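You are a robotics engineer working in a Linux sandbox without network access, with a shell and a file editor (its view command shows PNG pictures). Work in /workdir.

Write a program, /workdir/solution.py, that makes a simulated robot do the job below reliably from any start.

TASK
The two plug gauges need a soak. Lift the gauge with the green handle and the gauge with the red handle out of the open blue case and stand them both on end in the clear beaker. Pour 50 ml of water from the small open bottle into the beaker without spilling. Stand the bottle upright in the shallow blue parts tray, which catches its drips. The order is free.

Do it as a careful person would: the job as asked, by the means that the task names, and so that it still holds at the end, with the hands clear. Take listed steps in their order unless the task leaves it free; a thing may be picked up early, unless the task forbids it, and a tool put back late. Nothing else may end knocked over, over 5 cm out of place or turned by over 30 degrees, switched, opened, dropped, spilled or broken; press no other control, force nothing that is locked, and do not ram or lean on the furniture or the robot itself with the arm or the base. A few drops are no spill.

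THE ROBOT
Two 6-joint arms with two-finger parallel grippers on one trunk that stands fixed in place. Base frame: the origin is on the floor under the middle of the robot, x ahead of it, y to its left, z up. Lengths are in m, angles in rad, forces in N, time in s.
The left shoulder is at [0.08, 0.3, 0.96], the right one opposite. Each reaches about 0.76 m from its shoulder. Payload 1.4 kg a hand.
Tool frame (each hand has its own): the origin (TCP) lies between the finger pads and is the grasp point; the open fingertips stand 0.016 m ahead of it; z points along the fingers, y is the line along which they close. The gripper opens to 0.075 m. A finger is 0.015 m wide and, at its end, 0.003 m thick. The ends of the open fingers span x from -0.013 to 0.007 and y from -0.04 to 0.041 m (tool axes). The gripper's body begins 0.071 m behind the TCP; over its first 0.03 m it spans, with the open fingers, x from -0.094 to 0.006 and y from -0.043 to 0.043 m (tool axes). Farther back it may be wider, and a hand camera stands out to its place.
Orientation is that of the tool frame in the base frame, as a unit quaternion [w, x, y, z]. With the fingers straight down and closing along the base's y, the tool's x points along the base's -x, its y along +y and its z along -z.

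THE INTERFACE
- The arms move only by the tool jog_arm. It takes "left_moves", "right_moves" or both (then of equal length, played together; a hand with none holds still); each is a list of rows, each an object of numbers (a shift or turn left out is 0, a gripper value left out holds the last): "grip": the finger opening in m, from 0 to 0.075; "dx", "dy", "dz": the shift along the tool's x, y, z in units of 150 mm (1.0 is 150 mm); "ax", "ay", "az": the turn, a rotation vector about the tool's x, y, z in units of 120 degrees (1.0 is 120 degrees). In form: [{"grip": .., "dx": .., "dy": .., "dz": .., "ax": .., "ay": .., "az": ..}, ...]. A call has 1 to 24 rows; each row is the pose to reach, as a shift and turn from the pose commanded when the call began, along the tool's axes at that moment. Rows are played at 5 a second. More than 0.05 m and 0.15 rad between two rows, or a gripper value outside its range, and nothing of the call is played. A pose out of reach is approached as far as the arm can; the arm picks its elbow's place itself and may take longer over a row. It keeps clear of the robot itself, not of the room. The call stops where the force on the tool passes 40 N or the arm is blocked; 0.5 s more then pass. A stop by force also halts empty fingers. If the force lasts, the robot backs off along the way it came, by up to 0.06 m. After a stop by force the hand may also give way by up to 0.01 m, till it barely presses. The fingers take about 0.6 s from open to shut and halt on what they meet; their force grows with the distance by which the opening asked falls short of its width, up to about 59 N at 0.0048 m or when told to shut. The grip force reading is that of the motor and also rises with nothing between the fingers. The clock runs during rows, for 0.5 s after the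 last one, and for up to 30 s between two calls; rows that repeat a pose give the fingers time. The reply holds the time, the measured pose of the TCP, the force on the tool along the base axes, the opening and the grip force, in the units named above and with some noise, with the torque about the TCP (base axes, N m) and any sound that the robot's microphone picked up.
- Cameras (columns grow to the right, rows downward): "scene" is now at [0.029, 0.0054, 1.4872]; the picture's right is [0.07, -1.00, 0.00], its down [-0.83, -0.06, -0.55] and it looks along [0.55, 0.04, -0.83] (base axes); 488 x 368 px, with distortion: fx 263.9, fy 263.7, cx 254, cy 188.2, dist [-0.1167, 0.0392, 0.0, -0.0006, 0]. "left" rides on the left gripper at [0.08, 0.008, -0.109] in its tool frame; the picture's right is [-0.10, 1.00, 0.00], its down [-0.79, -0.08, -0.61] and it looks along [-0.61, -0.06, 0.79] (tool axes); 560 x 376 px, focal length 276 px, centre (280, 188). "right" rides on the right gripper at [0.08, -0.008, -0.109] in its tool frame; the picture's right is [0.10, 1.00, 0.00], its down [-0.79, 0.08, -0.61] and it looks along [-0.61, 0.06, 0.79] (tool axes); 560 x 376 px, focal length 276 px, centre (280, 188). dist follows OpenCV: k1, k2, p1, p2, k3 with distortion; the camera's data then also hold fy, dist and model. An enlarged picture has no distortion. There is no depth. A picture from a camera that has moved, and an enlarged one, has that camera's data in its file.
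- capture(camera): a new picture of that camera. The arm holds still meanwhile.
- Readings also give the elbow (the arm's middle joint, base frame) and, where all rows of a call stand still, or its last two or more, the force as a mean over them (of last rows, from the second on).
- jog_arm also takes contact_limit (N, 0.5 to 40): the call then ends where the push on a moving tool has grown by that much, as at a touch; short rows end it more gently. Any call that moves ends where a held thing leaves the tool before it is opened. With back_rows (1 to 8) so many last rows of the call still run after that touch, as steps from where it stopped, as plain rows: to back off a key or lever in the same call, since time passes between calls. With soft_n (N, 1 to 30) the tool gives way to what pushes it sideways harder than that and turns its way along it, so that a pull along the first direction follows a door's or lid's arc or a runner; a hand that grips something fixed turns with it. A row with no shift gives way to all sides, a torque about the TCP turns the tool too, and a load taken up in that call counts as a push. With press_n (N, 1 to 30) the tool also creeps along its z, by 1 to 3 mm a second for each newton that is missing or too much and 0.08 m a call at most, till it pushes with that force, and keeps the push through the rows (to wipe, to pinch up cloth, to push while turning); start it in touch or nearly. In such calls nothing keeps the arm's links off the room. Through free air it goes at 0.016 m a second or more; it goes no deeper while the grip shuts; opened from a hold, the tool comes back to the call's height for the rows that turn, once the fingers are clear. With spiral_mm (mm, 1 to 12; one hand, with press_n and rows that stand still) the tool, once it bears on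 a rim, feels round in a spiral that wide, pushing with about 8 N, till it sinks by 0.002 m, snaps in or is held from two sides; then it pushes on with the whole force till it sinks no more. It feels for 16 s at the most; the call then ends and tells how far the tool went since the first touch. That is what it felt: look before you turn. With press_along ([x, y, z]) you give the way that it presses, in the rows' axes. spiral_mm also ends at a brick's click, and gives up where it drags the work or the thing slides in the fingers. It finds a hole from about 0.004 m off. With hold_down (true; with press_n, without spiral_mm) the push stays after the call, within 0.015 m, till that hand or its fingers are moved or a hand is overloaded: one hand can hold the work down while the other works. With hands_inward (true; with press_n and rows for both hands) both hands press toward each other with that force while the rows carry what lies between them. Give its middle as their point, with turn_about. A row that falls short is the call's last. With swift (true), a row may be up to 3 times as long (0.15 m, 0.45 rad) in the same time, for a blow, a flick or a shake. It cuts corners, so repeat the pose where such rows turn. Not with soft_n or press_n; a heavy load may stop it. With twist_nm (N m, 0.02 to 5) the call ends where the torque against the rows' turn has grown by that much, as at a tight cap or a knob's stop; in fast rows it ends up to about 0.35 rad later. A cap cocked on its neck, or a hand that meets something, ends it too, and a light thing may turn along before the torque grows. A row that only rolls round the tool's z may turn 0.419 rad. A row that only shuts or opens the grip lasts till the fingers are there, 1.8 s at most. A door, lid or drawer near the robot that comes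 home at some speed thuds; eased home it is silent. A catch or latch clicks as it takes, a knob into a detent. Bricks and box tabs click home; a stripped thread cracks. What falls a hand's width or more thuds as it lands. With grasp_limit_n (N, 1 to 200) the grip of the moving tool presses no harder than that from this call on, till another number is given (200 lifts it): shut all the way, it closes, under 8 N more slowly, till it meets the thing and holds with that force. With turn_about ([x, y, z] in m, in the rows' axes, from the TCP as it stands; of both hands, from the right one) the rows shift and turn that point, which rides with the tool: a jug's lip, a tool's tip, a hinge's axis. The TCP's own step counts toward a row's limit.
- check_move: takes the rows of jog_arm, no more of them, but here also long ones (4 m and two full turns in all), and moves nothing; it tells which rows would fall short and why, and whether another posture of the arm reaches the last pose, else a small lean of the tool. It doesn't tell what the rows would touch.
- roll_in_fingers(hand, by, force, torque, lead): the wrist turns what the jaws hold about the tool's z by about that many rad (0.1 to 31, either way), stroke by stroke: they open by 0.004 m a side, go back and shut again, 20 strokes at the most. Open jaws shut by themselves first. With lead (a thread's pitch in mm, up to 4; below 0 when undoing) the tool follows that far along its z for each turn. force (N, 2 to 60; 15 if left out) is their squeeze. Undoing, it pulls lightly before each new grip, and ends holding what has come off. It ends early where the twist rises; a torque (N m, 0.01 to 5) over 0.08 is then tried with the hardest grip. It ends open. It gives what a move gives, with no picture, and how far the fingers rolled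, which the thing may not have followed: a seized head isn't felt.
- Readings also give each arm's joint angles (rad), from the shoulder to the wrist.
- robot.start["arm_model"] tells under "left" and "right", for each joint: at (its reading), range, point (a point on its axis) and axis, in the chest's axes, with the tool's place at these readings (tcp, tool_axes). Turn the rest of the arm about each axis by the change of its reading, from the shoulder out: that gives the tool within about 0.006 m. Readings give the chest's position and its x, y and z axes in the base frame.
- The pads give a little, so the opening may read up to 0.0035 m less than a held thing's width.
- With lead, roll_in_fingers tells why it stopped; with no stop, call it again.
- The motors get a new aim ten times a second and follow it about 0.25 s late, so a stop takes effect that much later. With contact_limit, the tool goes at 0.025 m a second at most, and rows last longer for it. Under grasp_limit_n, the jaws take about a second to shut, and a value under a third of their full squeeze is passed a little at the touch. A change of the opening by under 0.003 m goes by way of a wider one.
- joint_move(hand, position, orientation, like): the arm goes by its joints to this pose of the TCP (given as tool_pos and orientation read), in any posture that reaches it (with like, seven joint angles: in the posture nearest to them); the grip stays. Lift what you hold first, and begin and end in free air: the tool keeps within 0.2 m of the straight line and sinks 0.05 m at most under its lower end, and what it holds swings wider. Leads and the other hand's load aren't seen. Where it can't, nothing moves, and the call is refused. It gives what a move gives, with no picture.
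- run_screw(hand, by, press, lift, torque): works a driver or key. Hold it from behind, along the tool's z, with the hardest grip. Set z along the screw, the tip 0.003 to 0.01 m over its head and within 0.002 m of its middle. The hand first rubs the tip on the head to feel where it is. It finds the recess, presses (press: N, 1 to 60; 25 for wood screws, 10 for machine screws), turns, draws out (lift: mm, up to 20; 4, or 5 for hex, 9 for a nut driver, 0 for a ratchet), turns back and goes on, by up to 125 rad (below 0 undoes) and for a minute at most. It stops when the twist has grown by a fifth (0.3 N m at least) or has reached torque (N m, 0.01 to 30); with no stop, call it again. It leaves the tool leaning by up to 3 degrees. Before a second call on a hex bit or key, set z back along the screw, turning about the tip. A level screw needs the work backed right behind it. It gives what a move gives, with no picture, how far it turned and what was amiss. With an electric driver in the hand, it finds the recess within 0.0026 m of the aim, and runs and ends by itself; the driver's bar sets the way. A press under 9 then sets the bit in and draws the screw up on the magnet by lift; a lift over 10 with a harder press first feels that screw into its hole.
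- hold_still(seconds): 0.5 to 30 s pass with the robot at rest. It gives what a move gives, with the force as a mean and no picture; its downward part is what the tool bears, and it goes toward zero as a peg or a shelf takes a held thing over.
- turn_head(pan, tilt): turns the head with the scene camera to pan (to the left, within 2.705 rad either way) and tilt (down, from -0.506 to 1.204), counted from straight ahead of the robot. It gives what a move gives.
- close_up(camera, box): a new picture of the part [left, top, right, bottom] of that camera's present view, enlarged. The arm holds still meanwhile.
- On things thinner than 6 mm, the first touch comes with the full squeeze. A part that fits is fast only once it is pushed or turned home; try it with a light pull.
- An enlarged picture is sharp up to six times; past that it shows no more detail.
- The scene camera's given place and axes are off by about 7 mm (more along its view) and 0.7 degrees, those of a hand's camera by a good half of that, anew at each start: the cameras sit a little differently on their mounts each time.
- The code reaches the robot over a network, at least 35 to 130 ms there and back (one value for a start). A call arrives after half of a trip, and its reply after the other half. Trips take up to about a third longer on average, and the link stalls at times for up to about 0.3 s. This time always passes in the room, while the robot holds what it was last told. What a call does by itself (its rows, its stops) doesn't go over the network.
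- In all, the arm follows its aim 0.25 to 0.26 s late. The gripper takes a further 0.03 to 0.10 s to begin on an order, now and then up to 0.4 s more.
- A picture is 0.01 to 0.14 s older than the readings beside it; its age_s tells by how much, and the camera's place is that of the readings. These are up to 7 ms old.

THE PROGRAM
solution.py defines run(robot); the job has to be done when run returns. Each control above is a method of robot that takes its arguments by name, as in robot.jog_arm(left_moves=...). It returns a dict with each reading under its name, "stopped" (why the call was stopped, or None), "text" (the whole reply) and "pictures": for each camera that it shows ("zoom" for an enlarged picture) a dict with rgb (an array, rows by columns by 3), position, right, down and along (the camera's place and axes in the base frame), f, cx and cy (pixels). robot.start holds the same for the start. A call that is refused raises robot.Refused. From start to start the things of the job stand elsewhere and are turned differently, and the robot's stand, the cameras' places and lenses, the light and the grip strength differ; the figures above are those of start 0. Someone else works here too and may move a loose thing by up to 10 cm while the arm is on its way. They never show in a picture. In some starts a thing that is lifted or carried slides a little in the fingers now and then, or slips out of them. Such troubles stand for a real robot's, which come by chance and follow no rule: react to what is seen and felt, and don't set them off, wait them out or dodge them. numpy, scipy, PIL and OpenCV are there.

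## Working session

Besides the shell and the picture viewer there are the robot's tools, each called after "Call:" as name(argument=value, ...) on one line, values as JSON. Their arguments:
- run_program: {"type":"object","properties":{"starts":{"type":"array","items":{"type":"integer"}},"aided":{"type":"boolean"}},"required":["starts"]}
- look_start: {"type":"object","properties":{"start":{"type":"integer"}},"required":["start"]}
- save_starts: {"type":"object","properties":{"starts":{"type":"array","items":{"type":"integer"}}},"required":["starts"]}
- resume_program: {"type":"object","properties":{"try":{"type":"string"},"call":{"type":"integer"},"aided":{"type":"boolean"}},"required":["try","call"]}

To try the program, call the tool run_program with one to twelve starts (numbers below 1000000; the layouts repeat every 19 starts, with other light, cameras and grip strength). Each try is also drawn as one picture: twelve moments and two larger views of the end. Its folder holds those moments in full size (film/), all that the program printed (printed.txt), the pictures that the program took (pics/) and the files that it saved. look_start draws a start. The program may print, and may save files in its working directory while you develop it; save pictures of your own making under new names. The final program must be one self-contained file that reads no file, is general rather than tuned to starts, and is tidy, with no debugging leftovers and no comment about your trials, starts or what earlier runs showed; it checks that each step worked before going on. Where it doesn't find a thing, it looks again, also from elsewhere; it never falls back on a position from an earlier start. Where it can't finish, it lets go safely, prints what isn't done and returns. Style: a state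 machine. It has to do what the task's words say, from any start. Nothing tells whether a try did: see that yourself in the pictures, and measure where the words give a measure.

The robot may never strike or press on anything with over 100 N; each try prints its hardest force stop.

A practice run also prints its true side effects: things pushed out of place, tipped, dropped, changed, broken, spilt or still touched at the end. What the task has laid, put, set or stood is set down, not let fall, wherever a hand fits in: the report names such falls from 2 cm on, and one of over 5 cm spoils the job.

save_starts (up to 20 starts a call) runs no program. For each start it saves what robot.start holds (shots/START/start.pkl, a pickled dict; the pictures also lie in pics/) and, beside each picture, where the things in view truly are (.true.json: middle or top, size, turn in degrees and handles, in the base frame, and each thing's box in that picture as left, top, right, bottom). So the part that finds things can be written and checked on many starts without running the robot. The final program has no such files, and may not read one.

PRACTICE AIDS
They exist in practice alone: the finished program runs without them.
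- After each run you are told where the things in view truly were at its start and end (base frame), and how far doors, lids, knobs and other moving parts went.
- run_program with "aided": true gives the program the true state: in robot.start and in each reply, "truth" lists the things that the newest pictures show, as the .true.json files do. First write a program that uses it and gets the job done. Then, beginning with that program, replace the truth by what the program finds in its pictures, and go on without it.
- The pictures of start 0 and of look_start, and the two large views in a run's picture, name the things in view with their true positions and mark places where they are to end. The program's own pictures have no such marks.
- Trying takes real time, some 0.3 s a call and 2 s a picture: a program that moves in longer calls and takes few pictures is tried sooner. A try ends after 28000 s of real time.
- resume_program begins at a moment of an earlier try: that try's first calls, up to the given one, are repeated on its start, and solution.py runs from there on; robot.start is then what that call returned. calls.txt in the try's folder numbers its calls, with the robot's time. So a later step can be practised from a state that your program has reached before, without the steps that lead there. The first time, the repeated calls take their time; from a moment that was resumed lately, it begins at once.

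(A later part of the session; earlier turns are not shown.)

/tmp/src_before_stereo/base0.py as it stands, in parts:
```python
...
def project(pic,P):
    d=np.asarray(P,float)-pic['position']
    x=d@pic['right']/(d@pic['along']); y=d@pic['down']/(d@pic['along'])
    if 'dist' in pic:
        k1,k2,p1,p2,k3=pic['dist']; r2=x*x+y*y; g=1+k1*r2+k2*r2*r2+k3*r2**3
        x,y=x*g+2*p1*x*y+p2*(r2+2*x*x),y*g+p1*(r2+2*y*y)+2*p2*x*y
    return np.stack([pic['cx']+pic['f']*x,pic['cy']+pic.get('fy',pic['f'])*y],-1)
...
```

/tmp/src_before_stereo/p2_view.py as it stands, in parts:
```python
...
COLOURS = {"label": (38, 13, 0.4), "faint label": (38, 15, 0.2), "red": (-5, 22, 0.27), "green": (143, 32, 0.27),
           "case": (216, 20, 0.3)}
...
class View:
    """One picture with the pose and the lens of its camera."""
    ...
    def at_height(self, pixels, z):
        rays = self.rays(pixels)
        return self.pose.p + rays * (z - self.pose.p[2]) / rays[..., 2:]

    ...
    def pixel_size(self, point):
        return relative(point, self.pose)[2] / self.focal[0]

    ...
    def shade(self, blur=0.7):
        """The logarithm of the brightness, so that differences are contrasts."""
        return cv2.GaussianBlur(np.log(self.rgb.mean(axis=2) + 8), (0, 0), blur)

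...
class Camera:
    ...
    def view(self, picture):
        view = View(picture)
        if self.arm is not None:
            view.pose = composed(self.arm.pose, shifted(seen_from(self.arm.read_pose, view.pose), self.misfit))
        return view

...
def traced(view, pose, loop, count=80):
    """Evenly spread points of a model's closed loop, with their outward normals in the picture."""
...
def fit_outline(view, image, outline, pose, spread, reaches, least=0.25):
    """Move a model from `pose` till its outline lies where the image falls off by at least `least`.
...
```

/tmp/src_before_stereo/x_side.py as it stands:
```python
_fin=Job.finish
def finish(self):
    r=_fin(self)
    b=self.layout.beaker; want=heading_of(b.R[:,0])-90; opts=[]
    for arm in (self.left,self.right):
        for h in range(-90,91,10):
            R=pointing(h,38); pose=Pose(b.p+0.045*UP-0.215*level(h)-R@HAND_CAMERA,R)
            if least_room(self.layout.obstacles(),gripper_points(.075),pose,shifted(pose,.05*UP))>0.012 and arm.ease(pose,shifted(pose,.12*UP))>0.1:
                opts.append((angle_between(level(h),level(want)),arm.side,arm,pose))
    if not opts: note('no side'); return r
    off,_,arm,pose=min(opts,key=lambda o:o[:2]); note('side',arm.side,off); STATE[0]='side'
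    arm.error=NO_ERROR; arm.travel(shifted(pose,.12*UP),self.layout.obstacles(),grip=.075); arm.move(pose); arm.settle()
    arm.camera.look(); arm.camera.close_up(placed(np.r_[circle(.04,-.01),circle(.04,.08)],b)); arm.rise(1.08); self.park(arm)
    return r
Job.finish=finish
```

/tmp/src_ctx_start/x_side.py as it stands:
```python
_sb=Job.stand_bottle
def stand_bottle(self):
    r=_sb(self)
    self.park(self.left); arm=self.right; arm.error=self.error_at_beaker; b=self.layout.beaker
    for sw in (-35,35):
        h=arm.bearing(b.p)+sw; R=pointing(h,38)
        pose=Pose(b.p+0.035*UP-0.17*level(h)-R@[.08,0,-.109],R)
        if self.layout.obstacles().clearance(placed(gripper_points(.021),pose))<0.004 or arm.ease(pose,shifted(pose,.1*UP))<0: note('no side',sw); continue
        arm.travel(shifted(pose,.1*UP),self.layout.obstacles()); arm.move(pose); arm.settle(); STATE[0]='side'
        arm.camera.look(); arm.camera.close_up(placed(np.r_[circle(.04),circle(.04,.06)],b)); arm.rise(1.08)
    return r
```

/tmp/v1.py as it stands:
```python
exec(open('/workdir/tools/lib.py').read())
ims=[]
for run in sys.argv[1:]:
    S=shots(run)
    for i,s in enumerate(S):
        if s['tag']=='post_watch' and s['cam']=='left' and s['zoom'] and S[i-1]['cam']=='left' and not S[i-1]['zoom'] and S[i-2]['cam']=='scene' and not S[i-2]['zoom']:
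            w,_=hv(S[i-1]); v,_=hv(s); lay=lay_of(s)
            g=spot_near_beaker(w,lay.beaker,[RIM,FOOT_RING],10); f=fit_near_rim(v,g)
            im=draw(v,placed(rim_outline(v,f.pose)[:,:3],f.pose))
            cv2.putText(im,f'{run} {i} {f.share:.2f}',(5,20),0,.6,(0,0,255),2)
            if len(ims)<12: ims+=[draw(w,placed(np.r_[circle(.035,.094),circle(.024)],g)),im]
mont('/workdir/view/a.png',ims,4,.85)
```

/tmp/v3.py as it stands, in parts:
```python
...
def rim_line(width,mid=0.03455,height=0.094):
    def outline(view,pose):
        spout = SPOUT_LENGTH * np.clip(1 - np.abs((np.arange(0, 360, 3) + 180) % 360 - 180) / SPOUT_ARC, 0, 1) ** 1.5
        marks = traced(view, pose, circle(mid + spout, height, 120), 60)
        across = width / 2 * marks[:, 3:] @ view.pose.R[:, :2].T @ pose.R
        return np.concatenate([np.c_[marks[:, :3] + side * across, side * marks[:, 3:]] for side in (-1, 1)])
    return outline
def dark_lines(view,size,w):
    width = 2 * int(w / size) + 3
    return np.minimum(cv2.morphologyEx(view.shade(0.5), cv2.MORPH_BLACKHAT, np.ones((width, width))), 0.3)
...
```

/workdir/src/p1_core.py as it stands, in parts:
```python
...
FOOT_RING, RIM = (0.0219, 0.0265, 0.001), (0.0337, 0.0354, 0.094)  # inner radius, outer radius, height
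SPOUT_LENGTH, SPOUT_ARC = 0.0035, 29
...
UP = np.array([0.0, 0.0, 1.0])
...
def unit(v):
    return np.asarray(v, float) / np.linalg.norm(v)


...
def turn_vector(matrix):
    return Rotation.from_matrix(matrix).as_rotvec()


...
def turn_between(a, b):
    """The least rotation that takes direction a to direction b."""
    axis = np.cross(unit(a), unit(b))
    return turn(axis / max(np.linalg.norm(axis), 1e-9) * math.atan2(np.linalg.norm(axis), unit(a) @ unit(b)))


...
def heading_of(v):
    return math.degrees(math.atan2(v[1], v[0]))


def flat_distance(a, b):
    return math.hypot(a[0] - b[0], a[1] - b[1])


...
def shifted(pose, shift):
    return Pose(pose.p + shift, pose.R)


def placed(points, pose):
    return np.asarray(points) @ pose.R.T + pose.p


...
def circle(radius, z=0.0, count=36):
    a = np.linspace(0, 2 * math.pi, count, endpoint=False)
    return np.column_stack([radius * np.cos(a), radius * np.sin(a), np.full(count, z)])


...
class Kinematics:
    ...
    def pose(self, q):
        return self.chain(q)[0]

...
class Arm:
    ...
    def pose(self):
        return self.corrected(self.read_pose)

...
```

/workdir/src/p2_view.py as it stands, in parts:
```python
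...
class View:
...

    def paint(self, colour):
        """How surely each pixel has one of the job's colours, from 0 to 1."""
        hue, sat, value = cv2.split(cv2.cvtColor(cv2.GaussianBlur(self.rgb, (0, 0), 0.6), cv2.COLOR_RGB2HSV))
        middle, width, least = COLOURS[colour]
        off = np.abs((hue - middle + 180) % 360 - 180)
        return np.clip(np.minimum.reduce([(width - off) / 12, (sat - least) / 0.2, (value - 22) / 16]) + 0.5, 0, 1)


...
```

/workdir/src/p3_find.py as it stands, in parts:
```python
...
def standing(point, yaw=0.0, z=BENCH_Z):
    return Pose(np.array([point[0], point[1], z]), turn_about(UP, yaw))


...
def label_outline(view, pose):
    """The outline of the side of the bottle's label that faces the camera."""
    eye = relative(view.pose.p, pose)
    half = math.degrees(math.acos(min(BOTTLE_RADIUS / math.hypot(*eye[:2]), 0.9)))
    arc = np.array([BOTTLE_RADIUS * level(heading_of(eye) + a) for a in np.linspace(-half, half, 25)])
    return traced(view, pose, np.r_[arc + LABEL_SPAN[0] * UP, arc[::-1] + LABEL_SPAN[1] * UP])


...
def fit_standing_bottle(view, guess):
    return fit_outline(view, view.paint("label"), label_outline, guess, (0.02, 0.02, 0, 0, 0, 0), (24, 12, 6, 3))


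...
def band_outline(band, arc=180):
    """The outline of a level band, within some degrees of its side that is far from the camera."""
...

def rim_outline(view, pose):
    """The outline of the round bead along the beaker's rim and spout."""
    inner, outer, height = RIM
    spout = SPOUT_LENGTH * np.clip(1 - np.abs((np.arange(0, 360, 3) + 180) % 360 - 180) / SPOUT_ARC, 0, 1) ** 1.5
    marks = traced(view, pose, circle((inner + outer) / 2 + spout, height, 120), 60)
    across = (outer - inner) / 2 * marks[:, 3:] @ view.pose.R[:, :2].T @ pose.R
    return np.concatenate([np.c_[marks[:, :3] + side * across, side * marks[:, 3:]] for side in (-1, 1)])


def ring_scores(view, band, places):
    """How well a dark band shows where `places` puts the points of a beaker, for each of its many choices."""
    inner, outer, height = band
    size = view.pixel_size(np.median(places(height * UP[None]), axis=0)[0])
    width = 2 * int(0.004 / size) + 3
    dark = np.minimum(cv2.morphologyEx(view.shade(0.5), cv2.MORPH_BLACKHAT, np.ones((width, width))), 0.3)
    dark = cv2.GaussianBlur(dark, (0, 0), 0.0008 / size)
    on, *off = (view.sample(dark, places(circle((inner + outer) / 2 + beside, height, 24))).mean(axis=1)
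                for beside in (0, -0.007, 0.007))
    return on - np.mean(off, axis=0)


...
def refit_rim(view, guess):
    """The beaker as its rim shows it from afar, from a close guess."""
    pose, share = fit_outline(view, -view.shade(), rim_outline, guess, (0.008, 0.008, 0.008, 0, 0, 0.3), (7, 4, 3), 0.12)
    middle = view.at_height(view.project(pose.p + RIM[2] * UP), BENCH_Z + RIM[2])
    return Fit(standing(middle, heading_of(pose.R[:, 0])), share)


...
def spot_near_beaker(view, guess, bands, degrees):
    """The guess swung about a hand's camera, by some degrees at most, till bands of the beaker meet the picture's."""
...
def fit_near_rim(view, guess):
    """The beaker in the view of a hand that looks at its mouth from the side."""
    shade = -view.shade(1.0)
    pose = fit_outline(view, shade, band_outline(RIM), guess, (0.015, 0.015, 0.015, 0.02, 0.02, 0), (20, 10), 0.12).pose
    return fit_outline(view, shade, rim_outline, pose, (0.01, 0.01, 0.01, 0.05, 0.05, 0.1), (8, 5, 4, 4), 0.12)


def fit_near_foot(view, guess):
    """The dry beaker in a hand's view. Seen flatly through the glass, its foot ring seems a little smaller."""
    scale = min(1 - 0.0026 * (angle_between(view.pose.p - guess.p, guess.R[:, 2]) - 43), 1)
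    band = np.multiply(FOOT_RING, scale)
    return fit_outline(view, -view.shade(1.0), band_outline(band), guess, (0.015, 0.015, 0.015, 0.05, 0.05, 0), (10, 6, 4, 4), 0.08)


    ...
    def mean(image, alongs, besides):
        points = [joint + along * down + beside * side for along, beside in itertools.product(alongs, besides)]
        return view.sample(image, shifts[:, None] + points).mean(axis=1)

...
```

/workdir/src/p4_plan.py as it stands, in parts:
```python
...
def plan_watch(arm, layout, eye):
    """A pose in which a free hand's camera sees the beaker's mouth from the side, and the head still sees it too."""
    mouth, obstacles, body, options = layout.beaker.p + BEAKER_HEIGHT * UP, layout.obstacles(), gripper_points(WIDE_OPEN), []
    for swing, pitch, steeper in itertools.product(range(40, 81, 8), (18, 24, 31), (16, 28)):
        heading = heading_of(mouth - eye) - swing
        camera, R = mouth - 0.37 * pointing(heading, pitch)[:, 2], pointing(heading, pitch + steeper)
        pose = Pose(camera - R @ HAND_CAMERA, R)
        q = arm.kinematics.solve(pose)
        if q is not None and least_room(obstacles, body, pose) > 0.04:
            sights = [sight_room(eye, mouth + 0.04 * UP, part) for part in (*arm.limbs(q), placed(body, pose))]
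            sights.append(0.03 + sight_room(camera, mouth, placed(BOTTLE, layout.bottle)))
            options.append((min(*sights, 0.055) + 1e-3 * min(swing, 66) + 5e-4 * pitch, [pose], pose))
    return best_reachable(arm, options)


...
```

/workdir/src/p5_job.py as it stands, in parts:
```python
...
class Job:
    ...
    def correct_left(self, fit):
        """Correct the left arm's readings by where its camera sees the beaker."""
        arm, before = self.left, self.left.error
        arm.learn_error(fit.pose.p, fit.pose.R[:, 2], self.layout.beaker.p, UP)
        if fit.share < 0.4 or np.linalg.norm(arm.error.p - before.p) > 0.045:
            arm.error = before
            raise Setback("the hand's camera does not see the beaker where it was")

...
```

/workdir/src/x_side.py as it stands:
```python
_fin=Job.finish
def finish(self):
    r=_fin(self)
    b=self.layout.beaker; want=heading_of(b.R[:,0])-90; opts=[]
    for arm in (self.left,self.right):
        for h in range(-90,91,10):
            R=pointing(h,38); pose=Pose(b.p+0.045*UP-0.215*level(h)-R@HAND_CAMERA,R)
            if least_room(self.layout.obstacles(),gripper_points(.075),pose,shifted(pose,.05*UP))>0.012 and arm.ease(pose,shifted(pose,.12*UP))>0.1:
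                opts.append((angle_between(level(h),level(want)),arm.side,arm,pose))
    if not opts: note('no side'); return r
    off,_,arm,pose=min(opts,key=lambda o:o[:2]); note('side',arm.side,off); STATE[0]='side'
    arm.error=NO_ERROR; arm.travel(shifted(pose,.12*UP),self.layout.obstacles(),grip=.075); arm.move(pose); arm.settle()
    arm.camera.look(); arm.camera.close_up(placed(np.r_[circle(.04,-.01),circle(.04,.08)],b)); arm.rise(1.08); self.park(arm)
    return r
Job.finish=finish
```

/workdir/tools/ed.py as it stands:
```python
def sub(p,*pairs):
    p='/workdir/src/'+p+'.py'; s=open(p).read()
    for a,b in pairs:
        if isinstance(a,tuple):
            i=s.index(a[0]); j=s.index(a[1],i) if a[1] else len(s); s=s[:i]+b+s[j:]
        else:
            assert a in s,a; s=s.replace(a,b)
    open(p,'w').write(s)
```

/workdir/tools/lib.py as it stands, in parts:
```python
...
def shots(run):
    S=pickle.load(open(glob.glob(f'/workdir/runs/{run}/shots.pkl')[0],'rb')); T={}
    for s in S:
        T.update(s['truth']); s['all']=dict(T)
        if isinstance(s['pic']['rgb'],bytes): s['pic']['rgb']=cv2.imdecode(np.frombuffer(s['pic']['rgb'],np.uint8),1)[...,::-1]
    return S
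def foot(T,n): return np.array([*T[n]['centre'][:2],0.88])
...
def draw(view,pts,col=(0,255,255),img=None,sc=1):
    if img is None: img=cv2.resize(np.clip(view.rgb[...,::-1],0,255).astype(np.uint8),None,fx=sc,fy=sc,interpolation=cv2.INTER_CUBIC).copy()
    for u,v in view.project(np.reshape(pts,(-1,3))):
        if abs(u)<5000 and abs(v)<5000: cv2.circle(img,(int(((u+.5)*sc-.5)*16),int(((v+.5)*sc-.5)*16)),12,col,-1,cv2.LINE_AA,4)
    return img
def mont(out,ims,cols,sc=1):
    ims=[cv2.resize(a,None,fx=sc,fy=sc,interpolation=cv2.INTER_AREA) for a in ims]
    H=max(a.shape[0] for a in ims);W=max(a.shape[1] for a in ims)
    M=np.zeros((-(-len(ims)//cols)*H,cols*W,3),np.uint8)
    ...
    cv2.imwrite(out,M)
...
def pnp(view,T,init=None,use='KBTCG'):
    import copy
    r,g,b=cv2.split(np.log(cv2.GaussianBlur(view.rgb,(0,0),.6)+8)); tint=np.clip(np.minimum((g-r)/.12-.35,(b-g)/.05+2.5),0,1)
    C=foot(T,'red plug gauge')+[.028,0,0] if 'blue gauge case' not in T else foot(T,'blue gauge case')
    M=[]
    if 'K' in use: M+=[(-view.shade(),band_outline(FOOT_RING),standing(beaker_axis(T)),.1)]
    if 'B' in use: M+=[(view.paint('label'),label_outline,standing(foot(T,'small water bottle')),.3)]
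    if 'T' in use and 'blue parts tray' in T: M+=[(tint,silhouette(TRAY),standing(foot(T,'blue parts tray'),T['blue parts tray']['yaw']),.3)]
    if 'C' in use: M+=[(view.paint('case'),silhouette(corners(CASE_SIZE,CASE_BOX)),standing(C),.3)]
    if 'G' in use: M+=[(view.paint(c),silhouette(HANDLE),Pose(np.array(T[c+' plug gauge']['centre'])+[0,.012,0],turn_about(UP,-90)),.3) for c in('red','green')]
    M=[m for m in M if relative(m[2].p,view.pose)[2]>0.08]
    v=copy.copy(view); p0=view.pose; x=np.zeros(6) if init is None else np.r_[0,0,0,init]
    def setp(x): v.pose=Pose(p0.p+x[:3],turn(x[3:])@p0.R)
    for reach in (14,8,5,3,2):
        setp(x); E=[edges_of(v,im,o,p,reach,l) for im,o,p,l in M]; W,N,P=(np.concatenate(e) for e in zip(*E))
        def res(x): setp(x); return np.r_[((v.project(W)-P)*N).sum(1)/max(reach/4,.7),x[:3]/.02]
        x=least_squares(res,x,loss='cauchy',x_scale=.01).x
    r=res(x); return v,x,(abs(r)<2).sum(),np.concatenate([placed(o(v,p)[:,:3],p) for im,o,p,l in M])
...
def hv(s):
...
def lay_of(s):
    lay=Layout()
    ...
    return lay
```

View /workdir/view/a.png

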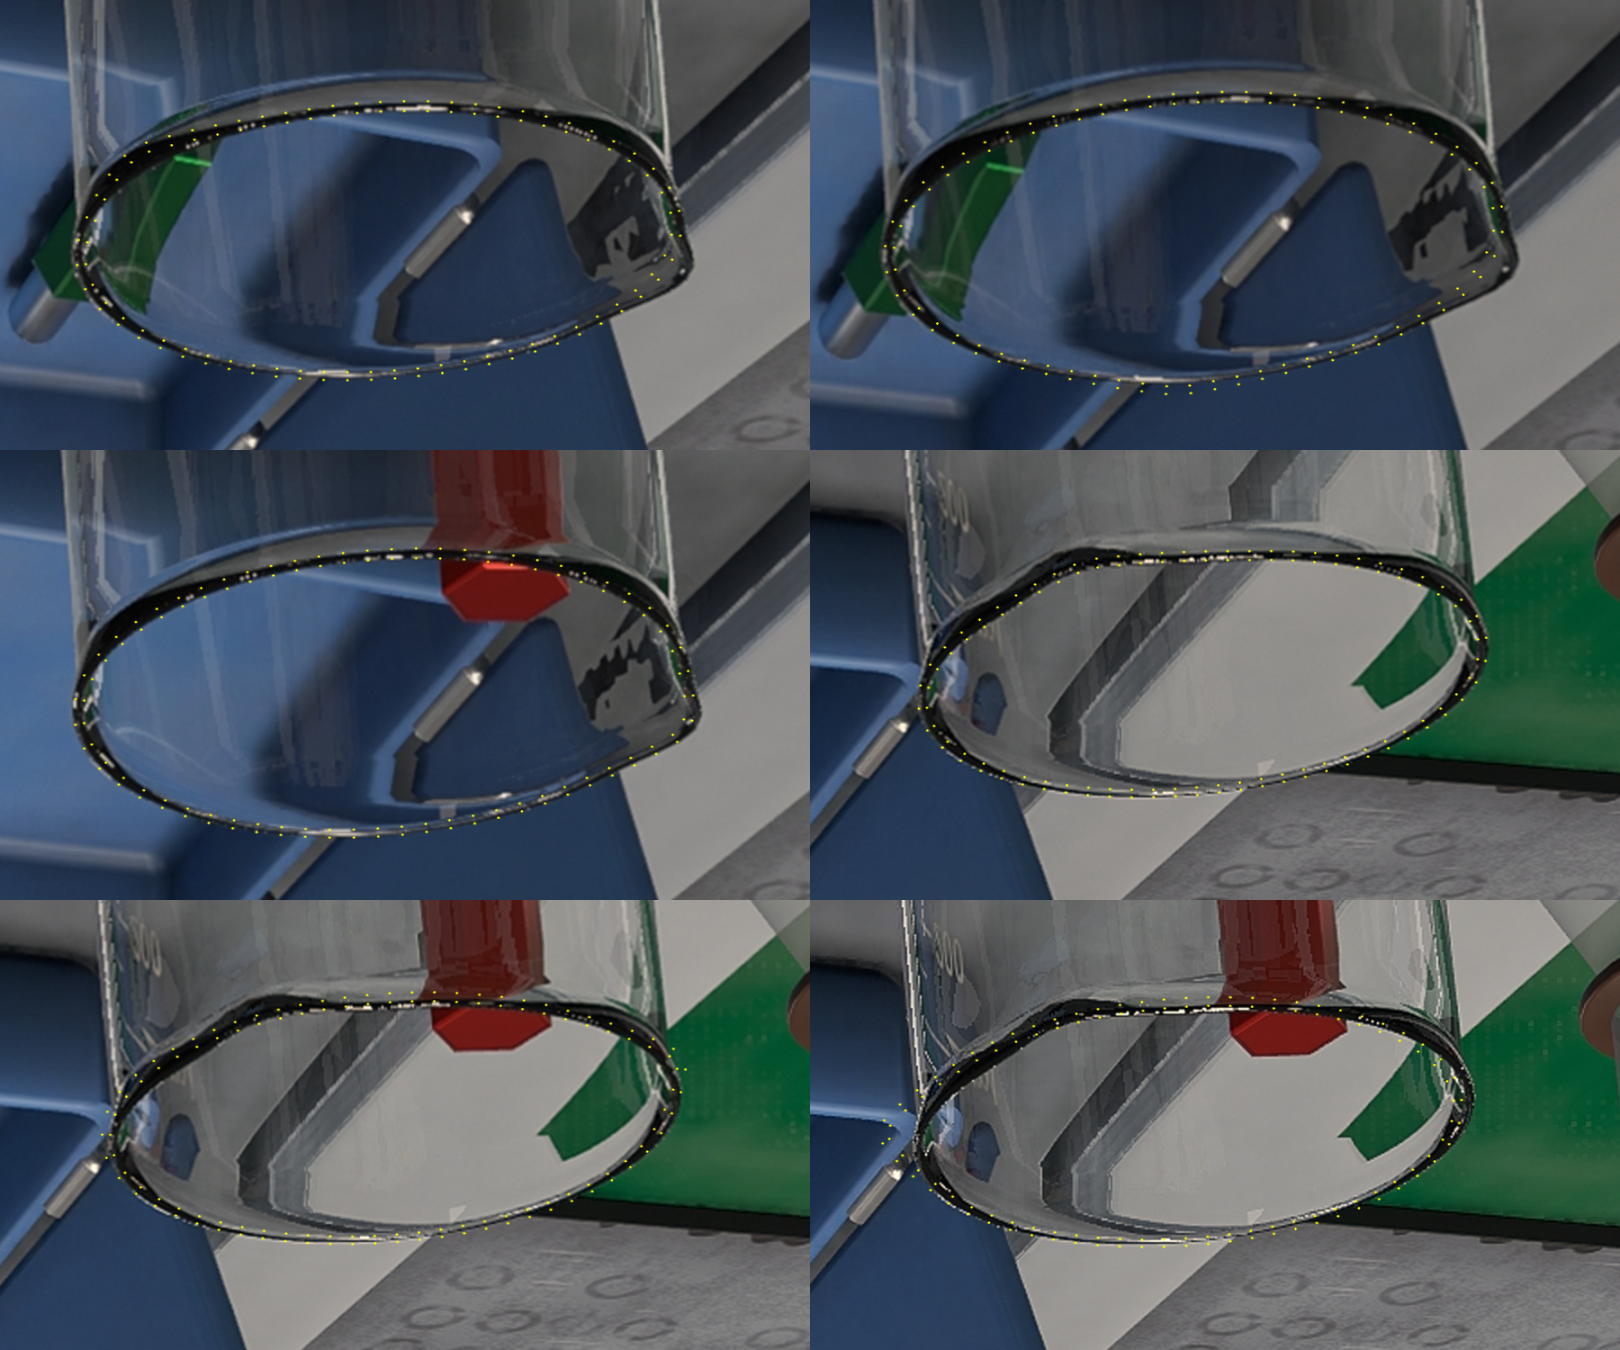

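```bash
cd /workdir && cat > /tmp/v4.py <<'EOF'
exec(open('/tmp/v3.py').read().split('ims=[]')[0])
SPOUT_LENGTH=0
def fitb(view,guess,width,w):
    im=dark_lines(view,view.pixel_size(guess.p),w)
    return fit_outline(view, im, rim_line(width), guess, (0.015, 0.015, 0.015, 0.04, 0.04, 0), (20, 10,6,4,4), 0.1)
ims=[]
for run,idx in (('024_start7',(20,33,64)),('024_start4',(20,51,67))):
    S=shots(run)
    for i in idx:
        s=S[i]; w,_=hv(S[i-1]); v,_=hv(s); lay=lay_of(s)
        g=spot_near_beaker(w,lay.beaker,[RIM,FOOT_RING],10)
        ray=turn_between(UP,placed(RIM[2]*UP,g)-v.pose.p); side=unit(np.cross(UP,ray[:,2])); ray=np.column_stack([side,np.cross(ray[:,2],side),ray[:,2]])
        out=''
        for width,ww in ((0.0014,0.002),(0.001,0.002),(0.0007,0.001)):
            f=fitb(v,g,width,ww)
            out+=f" | {f.share:.2f} {(1000*(placed(RIM[2]*UP,f.pose)-placed(RIM[2]*UP,g))@ray).round(1)} {np.degrees(turn_vector(turn_between(UP,f.pose.R[:,2]))@ray).round(1)}"
        neg=[fitb(v,shifted(g,d),0.001,0.002).share for d in (0.03*side,-0.03*side,-0.04*UP,0.025*UP)]
        print(i,out,np.round(neg,2))
EOF
python /tmp/v4.py
```

```text
20  | 0.46 [-0.1  1.2 -4.4] [0.7 0.  0. ] | 0.41 [-0.4  1.3 -1.7] [ 0.3 -0.  -0.1] | 0.54 [-0.2  1.3 -2.2] [-0.1  0.   0.1] [0.16 0.22 0.16 0.15]
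33  | 0.51 [ 0.1  1.  -3.8] [0.5 0.  0.1] | 0.54 [-0.1  1.1  0.1] [-0.1  0.   0. ] | 0.60 [-0.   1.1 -1.3] [-0.2  0.   0.1] [0.14 0.21 0.15 0.12]
64  | 0.54 [-0.4  1.4 -3.1] [0.3 0.  0. ] | 0.60 [-0.4  1.5 -1.2] [-0.  -0.  -0.1] | 0.62 [-0.3  1.6 -3. ] [-0.   0.   0.1] [0.12 0.16 0.16 0.12]
20  | 0.43 [ 2.  -1.4  9.8] [-3.1 -0.7 -1.8] | 0.46 [ 0.5 -1.  -1.3] [-1.  -0.1 -0.4] | 0.51 [ 0.8 -0.7  2.7] [-1.7 -0.2 -0.6] [0.18 0.16 0.17 0.23]
51  | 0.46 [ 0.1 -1.2 14.6] [-2.7 -0.1 -0.3] | 0.53 [ 0.1 -1.1 -2.2] [-1.4 -0.2 -0.6] | 0.57 [-0.  -1.  13.6] [-2.9  0.   0.1] [0.16 0.21 0.19 0.18]
67  | 0.50 [-0.6 -1.2  3.8] [-1.9 -0.3 -0.7] | 0.56 [-1.1 -1.  13.8] [-3.   0.   0.1] | 0.58 [-0.6 -0.9  3.6] [-2.1 -0.1 -0.2] [0.19 0.17 0.21 0.22]
```

```bash
cd /workdir && cat > /tmp/e6.py <<'EOF'
exec(open('/workdir/tools/ed.py').read())
sub('p3_find',
(("def rim_outline(view, pose):","def ring_scores"),'''def rim_outline(width):
    """The outline of the dark line of some width that runs along the beaker's rim and spout."""
    spout = SPOUT_LENGTH * np.clip(1 - np.abs((np.arange(0, 360, 3) + 180) % 360 - 180) / SPOUT_ARC, 0, 1) ** 1.5
    line = circle(np.mean(RIM[:2]) + spout, RIM[2], 120)

    def outline(view, pose):
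        marks = traced(view, pose, line, 60)
        across = width / 2 * marks[:, 3:] @ view.pose.R[:, :2].T @ pose.R
        return np.concatenate([np.c_[marks[:, :3] + side * across, side * marks[:, 3:]] for side in (-1, 1)])
    return outline


'''),
("""    width = 2 * int(0.004 / size) + 3
    dark = np.minimum(cv2.morphologyEx(view.shade(0.5), cv2.MORPH_BLACKHAT, np.ones((width, width))), 0.3)
    dark = cv2.GaussianBlur(dark, (0, 0), 0.0008 / size)
""","""    dark = cv2.GaussianBlur(view.dark_lines(0.008 / size), (0, 0), 0.0008 / size)
"""),
("""    pose, share = fit_outline(view, -view.shade(), rim_outline, guess, (0.008, 0.008, 0.008, 0, 0, 0.3), (7, 4, 3), 0.12)
""","""    outline = rim_outline(RIM[1] - RIM[0])
    pose, share = fit_outline(view, -view.shade(), outline, guess, (0.008, 0.008, 0.008, 0, 0, 0.3), (7, 4, 3), 0.12)
"""),
(("    shade = -view.shade(1.0)\n    pose = fit_outline(view, shade, band_outline(RIM)","def fit_near_foot"),
'''    dark = view.dark_lines(0.003 / view.pixel_size(guess.p))
    return fit_outline(view, dark, rim_outline(0.0008), guess, (0.015, 0.015, 0.015, 0.04, 0.04, 0.2), (20, 10, 6, 4, 4), 0.1)


'''))
sub('p2_view',
('''    def paint(self, colour):''','''    def dark_lines(self, widest):
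        """The contrast of dark lines that are at most so many pixels wide."""
        width = 2 * int(widest / 2) + 3
        return np.minimum(cv2.morphologyEx(self.shade(0.5), cv2.MORPH_BLACKHAT, np.ones((width, width))), 0.3)

    def paint(self, colour):'''))
sub('p4_plan',("(18, 24, 31), (16, 28)):","(18, 24, 31), (16, 24, 32)):"),
("+ 5e-4 * pitch, [pose], pose))","+ 5e-4 * pitch + 4e-4 * steeper, [pose], pose))"))
sub('p5_job',("if fit.share < 0.4 or np.linalg.norm(arm.error.p - before.p) > 0.045:","if fit.share < 0.35 or np.linalg.norm(arm.error.p - before.p) > 0.045:"))
EOF
python /tmp/e6.py; sed -i 's/rim_outline(v,f.pose)/rim_outline(.0008)(v,f.pose)/' /tmp/v1.py; cat > /tmp/v5.py <<'EOF'
exec(open('/workdir/tools/lib.py').read())
for run,idx in (('024_start7',(20,33,64)),('024_start4',(20,51,67))):
    S=shots(run)
    for i in idx:
        s=S[i]; w,_=hv(S[i-1]); v,_=hv(s); lay=lay_of(s)
        g=spot_near_beaker(w,lay.beaker,[RIM,FOOT_RING],10)
        ray=turn_between(UP,placed(RIM[2]*UP,g)-v.pose.p); side=unit(np.cross(UP,ray[:,2])); ray=np.column_stack([side,np.cross(ray[:,2],side),ray[:,2]])
        f=fit_near_rim(v,g)
        print(i,f"{f.share:.2f} yaw {heading_of(f.pose.R[:,0]):4.0f} {(1000*(placed(RIM[2]*UP,f.pose)-placed(RIM[2]*UP,g))@ray).round(1)} {np.degrees(turn_vector(turn_between(UP,f.pose.R[:,2]))@ray).round(1)}")
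EOF
python /tmp/v5.py; python /tmp/b3.py | sed 's/bk.*|//'
```

```text
20 0.50 yaw   13 [  0.6   1.1 -10.6] [ 1.  -0.2 -0.5]
33 0.56 yaw   12 [-0.1  1.2 -0.6] [-0.2  0.1  0.2]
64 0.55 yaw  -14 [-0.8  1.2  0.2] [ 0.6 -0.4 -0.9]
20 0.57 yaw  143 [ 0.8 -0.6  1.8] [-1.6 -0.3 -0.8]
51 0.57 yaw  146 [ 1.3 -0.8 10.1] [-2.3 -0.3 -0.9]
67 0.57 yaw  145 [-0.2 -0.8  6.2] [-1.9 -0.3 -0.8]
0 16/24  watch -65/56 el 24 rays 55 e1.0 head 127 bottle 67 axis 164
1 -52/28  watch -57/56 el 24 rays 55 e1.0 head 124 bottle 41 axis 164
2 34/20  watch -61/56 el 24 rays 55 e1.0 head 123 bottle 82 axis 164
3 -41/24  watch -57/56 el 24 rays 56 e1.0 head 122 bottle 65 axis 164
4 -17/28  watch -63/50 el 18 rays 59 e1.0 head 142 bottle 70 axis 185
5 12/24  watch -53/56 el 24 rays 55 e1.0 head 123 bottle 59 axis 164
6 -29/24  watch -66/56 el 24 rays 55 e1.0 head 123 bottle 40 axis 164
7 -33/24  watch -62/56 el 24 rays 55 e1.0 head 126 bottle 40 axis 164
8 -13/28  watch -60/56 el 24 rays 55 e1.0 head 123 bottle 80 axis 164
9 11/24  watch -57/56 el 24 rays 56 e1.0 head 123 bottle 43 axis 164
10 8/24  watch -57/48 el 24 rays 55 e0.9 head 139 bottle 30 axis 173
11 -10/20  watch -67/56 el 24 rays 55 e0.8 head 126 bottle 51 axis 164
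12 -20/24  watch -62/56 el 24 rays 55 e1.0 head 124 bottle 76 axis 164
13 -3/24  watch -53/50 el 18 rays 59 e1.0 head 143 bottle 83 axis 185
14 -43/24  watch -66/56 el 24 rays 55 e1.0 head 126 bottle 67 axis 164
15 10/24  watch -62/56 el 24 rays 55 e1.0 head 126 bottle 75 axis 164
16 -2/24  watch -66/50 el 18 rays 59 e1.0 head 142 bottle 29 axis 185
17 -39/24  watch -64/48 el 24 rays 55 e1.0 head 140 bottle 49 axis 173
18 -45/28  watch -57/56 el 24 rays 55 e1.0 head 128 bottle 35 axis 164
```

```bash
cd /workdir && grep -n "fit_standing_bottle\|== s\|SETB" runs/022_start4/log.txt | head -50; cat > /tmp/v6.py <<'EOF'
exec(open('/workdir/tools/lib.py').read())
ims=[]
for run in ('022_start4','022_start10','022_start2'):
    S=shots(run); n=0
    for i,s in enumerate(S):
        if s['tag']=='survey' and s['cam']=='scene' and s['zoom'] and 'small water bottle' in s['truth'] and s['hb'] is None:
            v=View(s['pic']); b=standing(foot(s['all'],'small water bottle'))
            if np.linalg.norm(v.project(b.p+.07*UP)-v.size/2)<70 and v.focal[0]>600 and flat_distance(b.p,foot(s['all'],'blue parts tray'))<.05 and n<3:
                n+=1
                g=standing(v.at_height(v.size/2,.95)); f=fit_standing_bottle(v,g)
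                im=draw(v,placed(label_outline(v,f.pose)[:,:3],f.pose)); cv2.putText(im,f'{run} {i} {f.share:.2f}',(5,20),0,.6,(0,0,255),2)
                ims+=[im,(255*v.paint('label')).astype(np.uint8)]
mont('/workdir/view/a.png',ims,4,.9)
EOF
python /tmp/v6.py
```

```text
8:[4 10s] == survey look round
62:[56 140s] == survey pour
65:[60 148s] == stand_bottle stand the bottle
70:[65 167s] == survey stand the bottle
71:[68 173s] fit_standing_bottle [0.4629 0.154 ] 0.23
72:[70 173s] fit_standing_bottle [0.4629 0.154 ] 0.23
73:[72 173s] fit_standing_bottle [0.4633 0.1565] 0.24
74:[75 180s] fit_standing_bottle [0.4671 0.1527] 0.23
75:[77 181s] fit_standing_bottle [0.4586 0.1572] 0.25
77:[81 190s] == seek_gauge stand the red gauge
114:[104 275s] == stand_gauge stand the red gauge
119:[105 288s] == survey stand the red gauge
120:[108 294s] fit_standing_bottle [0.463  0.1569] 0.25
121:[110 294s] fit_standing_bottle [0.4632 0.1567] 0.28
122:[112 294s] fit_standing_bottle [0.4633 0.1565] 0.28
123:[115 302s] fit_standing_bottle [0.4679 0.1518] 0.25
124:[117 303s] fit_standing_bottle [0.4587 0.1574] 0.24
125:[118 303s] fit_standing_bottle [0.4957 0.5539] 0.00
128:[122 312s] == seek_gauge stand the green gauge
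148:[132 382s] SETBACK the right arm stopped short: stopped in row 2 (right hand): the held thing left the tool; the commanded pose is now the measured one
150:[132 383s] == survey look round
151:[135 387s] fit_standing_bottle [0.4631 0.1569] 0.26
152:[137 387s] fit_standing_bottle [0.4632 0.1568] 0.24
153:[139 387s] fit_standing_bottle [0.4632 0.1568] 0.25
154:[142 393s] fit_standing_bottle [0.4669 0.1528] 0.21
155:[144 395s] fit_standing_bottle [0.4587 0.1571] 0.24
158:[148 404s] == seek_gauge stand the green gauge
183:[166 448s] SETBACK the head does not see the gauge over the beaker
185:[166 453s] == survey look round
186:[169 456s] fit_standing_bottle [0.463  0.1541] 0.24
187:[171 456s] fit_standing_bottle [0.4629 0.154 ] 0.23
188:[173 456s] fit_standing_bottle [0.4629 0.154 ] 0.24
189:[176 463s] fit_standing_bottle [0.4672 0.1525] 0.25
190:[178 465s] fit_standing_bottle [0.4585 0.1576] 0.24
212:[195 492s] == stand_gauge stand the green gauge
217:[196 504s] == survey stand the green gauge
218:[199 512s] fit_standing_bottle [0.4633 0.1565] 0.23
219:[201 512s] fit_standing_bottle [0.4633 0.1567] 0.24
220:[203 512s] fit_standing_bottle [0.4633 0.1567] 0.24
221:[206 519s] fit_standing_bottle [0.4672 0.1524] 0.26
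222:[208 520s] fit_standing_bottle [0.4586 0.1573] 0.26
```

View /workdir/view/a.png

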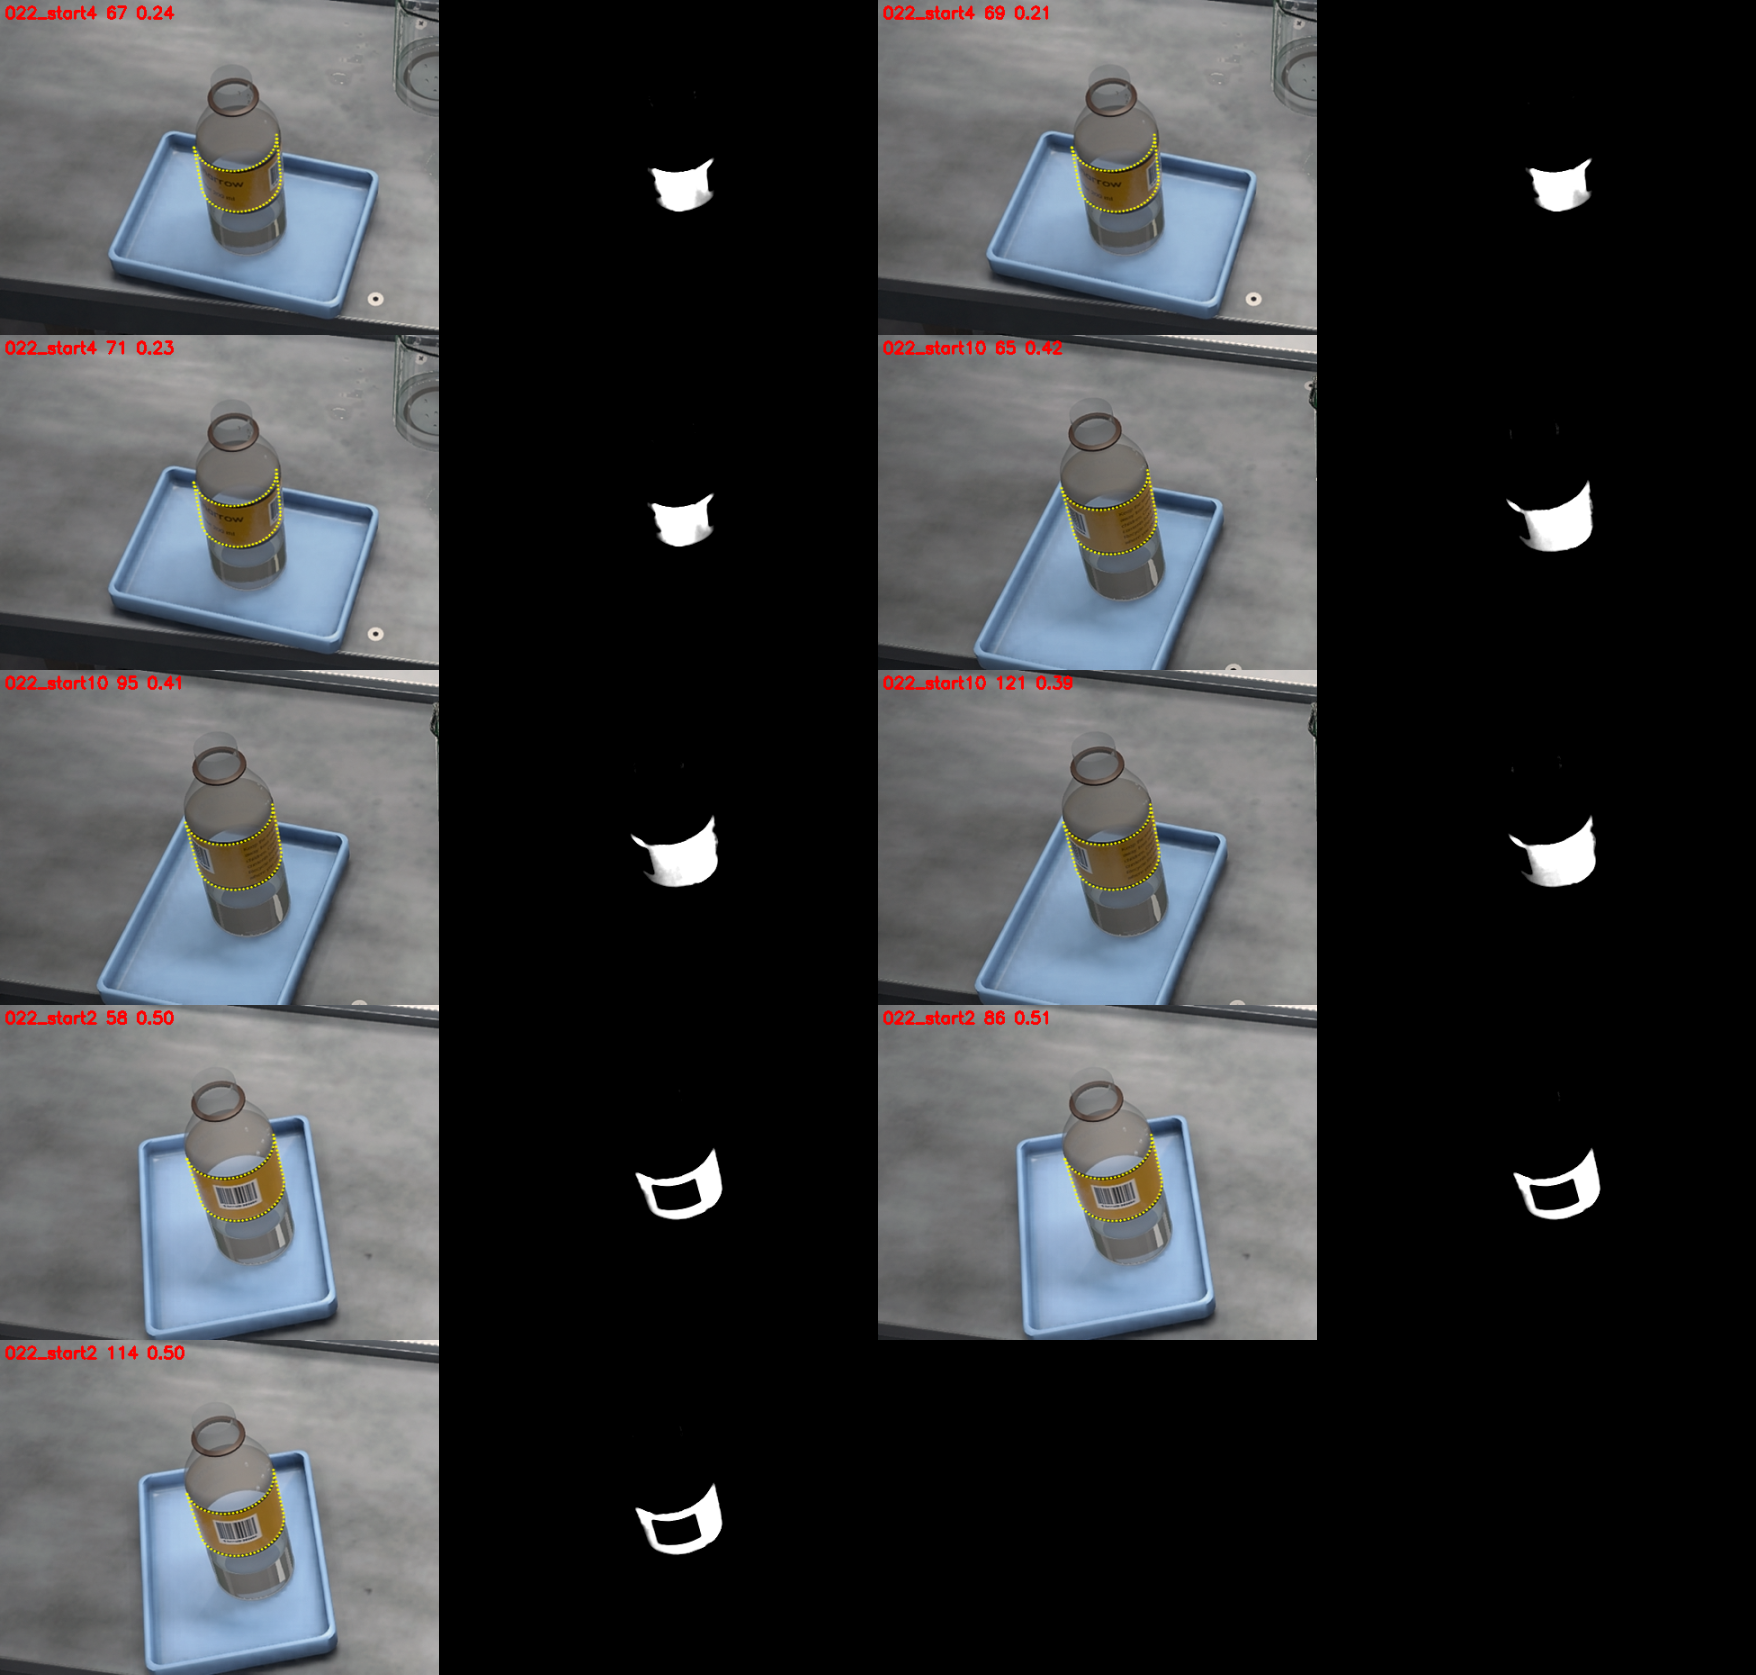

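```bash
cd /workdir && cat > /tmp/v7.py <<'EOF'
exec(open('/workdir/tools/lib.py').read())
from multiprocessing import Pool
COLOURS['w1']=(33,20,0.2); COLOURS['w2']=(30,24,0.25); COLOURS['w3']=(28,26,0.17)
def one(run):
    out=[]
    try: S=shots(run)
    except Exception as e: return out
    seen=set()
    for i,s in enumerate(S):
        if s['tag']=='survey' and s['cam']=='scene' and s['zoom'] and 'small water bottle' in s['all'] and s.get('hb') is None:
            v=View(s['pic']); b=standing(foot(s['all'],'small water bottle'))
            if np.linalg.norm(v.project(b.p+.07*UP)-v.size/2)<70 and v.focal[0]>600:
                tray='blue parts tray' in s['all'] and flat_distance(b.p,foot(s['all'],'blue parts tray'))<.05
                if tray in seen: continue
                seen.add(tray)
                g=standing(v.at_height(v.size/2,.95))
                fs=[fit_outline(v, v.paint(c), label_outline, shifted(g,.004*UP*tray), (0.02, 0.02, 0, 0, 0, 0), (24, 12, 6, 3)) for c in ('label','faint label','w1','w2','w3')]
                out.append(f'{run} {tray} '+' '.join(f'{f.share:.2f}' for f in fs)+'  '+' '.join(f'{1000*flat_distance(f.pose.p,fs[0].pose.p):.1f}' for f in fs[1:]))
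    return out
runs=sorted(os.path.basename(os.path.dirname(p)) for p in glob.glob('/workdir/runs/0[12]*/shots.pkl'))
with Pool(2) as p: print('\n'.join(sum(p.map(one,runs),[])))
EOF
timeout 560 python /tmp/v7.py
```

```text
010_start0 False 0.72 0.76 0.75 0.76 0.71  0.2 0.3 0.1 0.4
011_start1 False 0.68 0.89 0.89 0.88 0.82  0.2 0.2 0.2 0.3
011_start1 True 0.36 0.64 0.64 0.60 0.70  0.8 0.8 0.7 1.0
011_start2 False 0.60 0.90 0.90 0.79 0.93  0.3 0.4 0.2 0.4
011_start2 True 0.47 0.70 0.70 0.69 0.70  0.6 0.6 0.6 0.7
011_start3 False 0.60 0.91 0.88 0.90 0.84  0.3 0.4 0.3 0.5
011_start3 True 0.34 0.49 0.50 0.46 0.59  0.9 0.9 0.7 1.0
012_start2 False 0.60 0.89 0.90 0.78 0.91  0.5 0.5 0.4 0.5
012_start2 True 0.46 0.66 0.66 0.59 0.68  0.6 0.7 0.7 0.7
012_start4 False 0.12 0.14 0.14 0.17 0.16  3.6 3.4 3.6 3.5
014_start13 False 0.76 0.91 0.74 0.79 0.70  0.3 0.6 0.5 0.8
014_start17 False 0.80 0.94 0.94 0.91 0.86  0.0 0.1 0.1 0.2
014_start18 False 0.66 0.89 0.89 0.89 0.90  0.1 0.1 0.1 0.2
014_start20 False 0.82 0.88 0.85 0.89 0.76  0.2 0.3 0.2 0.5
014_start28 False 0.90 0.70 0.59 0.74 0.55  0.4 0.6 0.4 0.7
014_start4 False 0.68 0.82 0.81 0.80 0.79  0.4 0.4 0.3 0.5
015_start13 False 0.76 0.91 0.75 0.80 0.71  0.3 0.6 0.5 0.8
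015_start2 False 0.61 0.90 0.90 0.78 0.91  0.3 0.4 0.2 0.4
015_start4 False 0.66 0.82 0.81 0.80 0.81  0.4 0.5 0.3 0.5
016_start1 False 0.68 0.89 0.89 0.89 0.86  0.2 0.3 0.2 0.3
016_start10 False 0.72 0.93 0.79 0.93 0.76  0.3 0.5 0.3 0.6
016_start13 False 0.76 0.90 0.75 0.80 0.70  0.3 0.6 0.5 0.9
016_start17 False 0.86 0.94 0.93 0.91 0.86  0.0 0.1 0.2 0.3
016_start18 False 0.65 0.89 0.89 0.89 0.90  0.1 0.1 0.1 0.1
016_start4 False 0.65 0.82 0.80 0.80 0.81  0.5 0.5 0.4 0.6
017_start1 False 0.70 0.89 0.88 0.89 0.84  0.2 0.2 0.2 0.3
017_start1 True 0.38 0.70 0.70 0.66 0.74  1.1 1.1 0.9 1.1
017_start18 False 0.65 0.89 0.89 0.89 0.89  0.2 0.2 0.2 0.2
017_start18 True 0.34 0.54 0.60 0.51 0.65  1.1 1.1 0.9 1.1
017_start4 False 0.65 0.82 0.81 0.80 0.81  0.5 0.5 0.4 0.6
021_start1 False 0.70 0.88 0.89 0.89 0.84  0.2 0.3 0.2 0.3
021_start10 False 0.72 0.93 0.81 0.90 0.81  0.2 0.4 0.3 0.5
021_start13 False 0.76 0.90 0.74 0.79 0.71  0.3 0.6 0.5 0.8
021_start18 False 0.65 0.89 0.89 0.88 0.91  0.2 0.1 0.2 0.1
021_start4 False 0.65 0.82 0.82 0.80 0.80  0.5 0.5 0.4 0.6
022_start10 False 0.72 0.93 0.81 0.93 0.80  0.3 0.4 0.3 0.6
022_start10 True 0.41 0.62 0.65 0.50 0.66  1.0 1.1 0.9 1.3
022_start2 False 0.61 0.89 0.90 0.78 0.91  0.3 0.4 0.2 0.5
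022_start2 True 0.40 0.69 0.66 0.57 0.70  0.4 0.6 0.5 0.5
022_start4 False 0.65 0.82 0.81 0.80 0.81  0.4 0.4 0.3 0.5
022_start4 True 0.23 0.44 0.45 0.36 0.49  2.6 2.5 2.5 2.5
022_start7 False 0.80 0.81 0.68 0.75 0.57  0.1 0.7 0.5 0.9
023_start4 False 0.65 0.82 0.81 0.80 0.81  0.4 0.4 0.4 0.5
024_start4 False 0.66 0.82 0.81 0.80 0.81  0.4 0.4 0.3 0.5
024_start7 False 0.79 0.84 0.71 0.75 0.60  0.1 0.7 0.5 0.9
```

```bash
cd /workdir && sed -i 's/return fit_outline(view, view.paint("label"), label_outline, guess, (0.02, 0.02, 0, 0, 0, 0)/return fit_outline(view, view.paint("faint label"), label_outline, guess, (0.02, 0.02, 0, 0, 0, 0)/' src/p3_find.py && grep -n "faint label" src/p3_find.py && tools/build.sh dev src/x_side.py
```

```text
78:    patches = blobs(view.paint("faint label") > 0.5, 5)
84:    return fit_outline(view, view.paint("faint label"), label_outline, guess, (0.02, 0.02, 0, 0, 0, 0), (24, 12, 6, 3))
1954 solution.py
```

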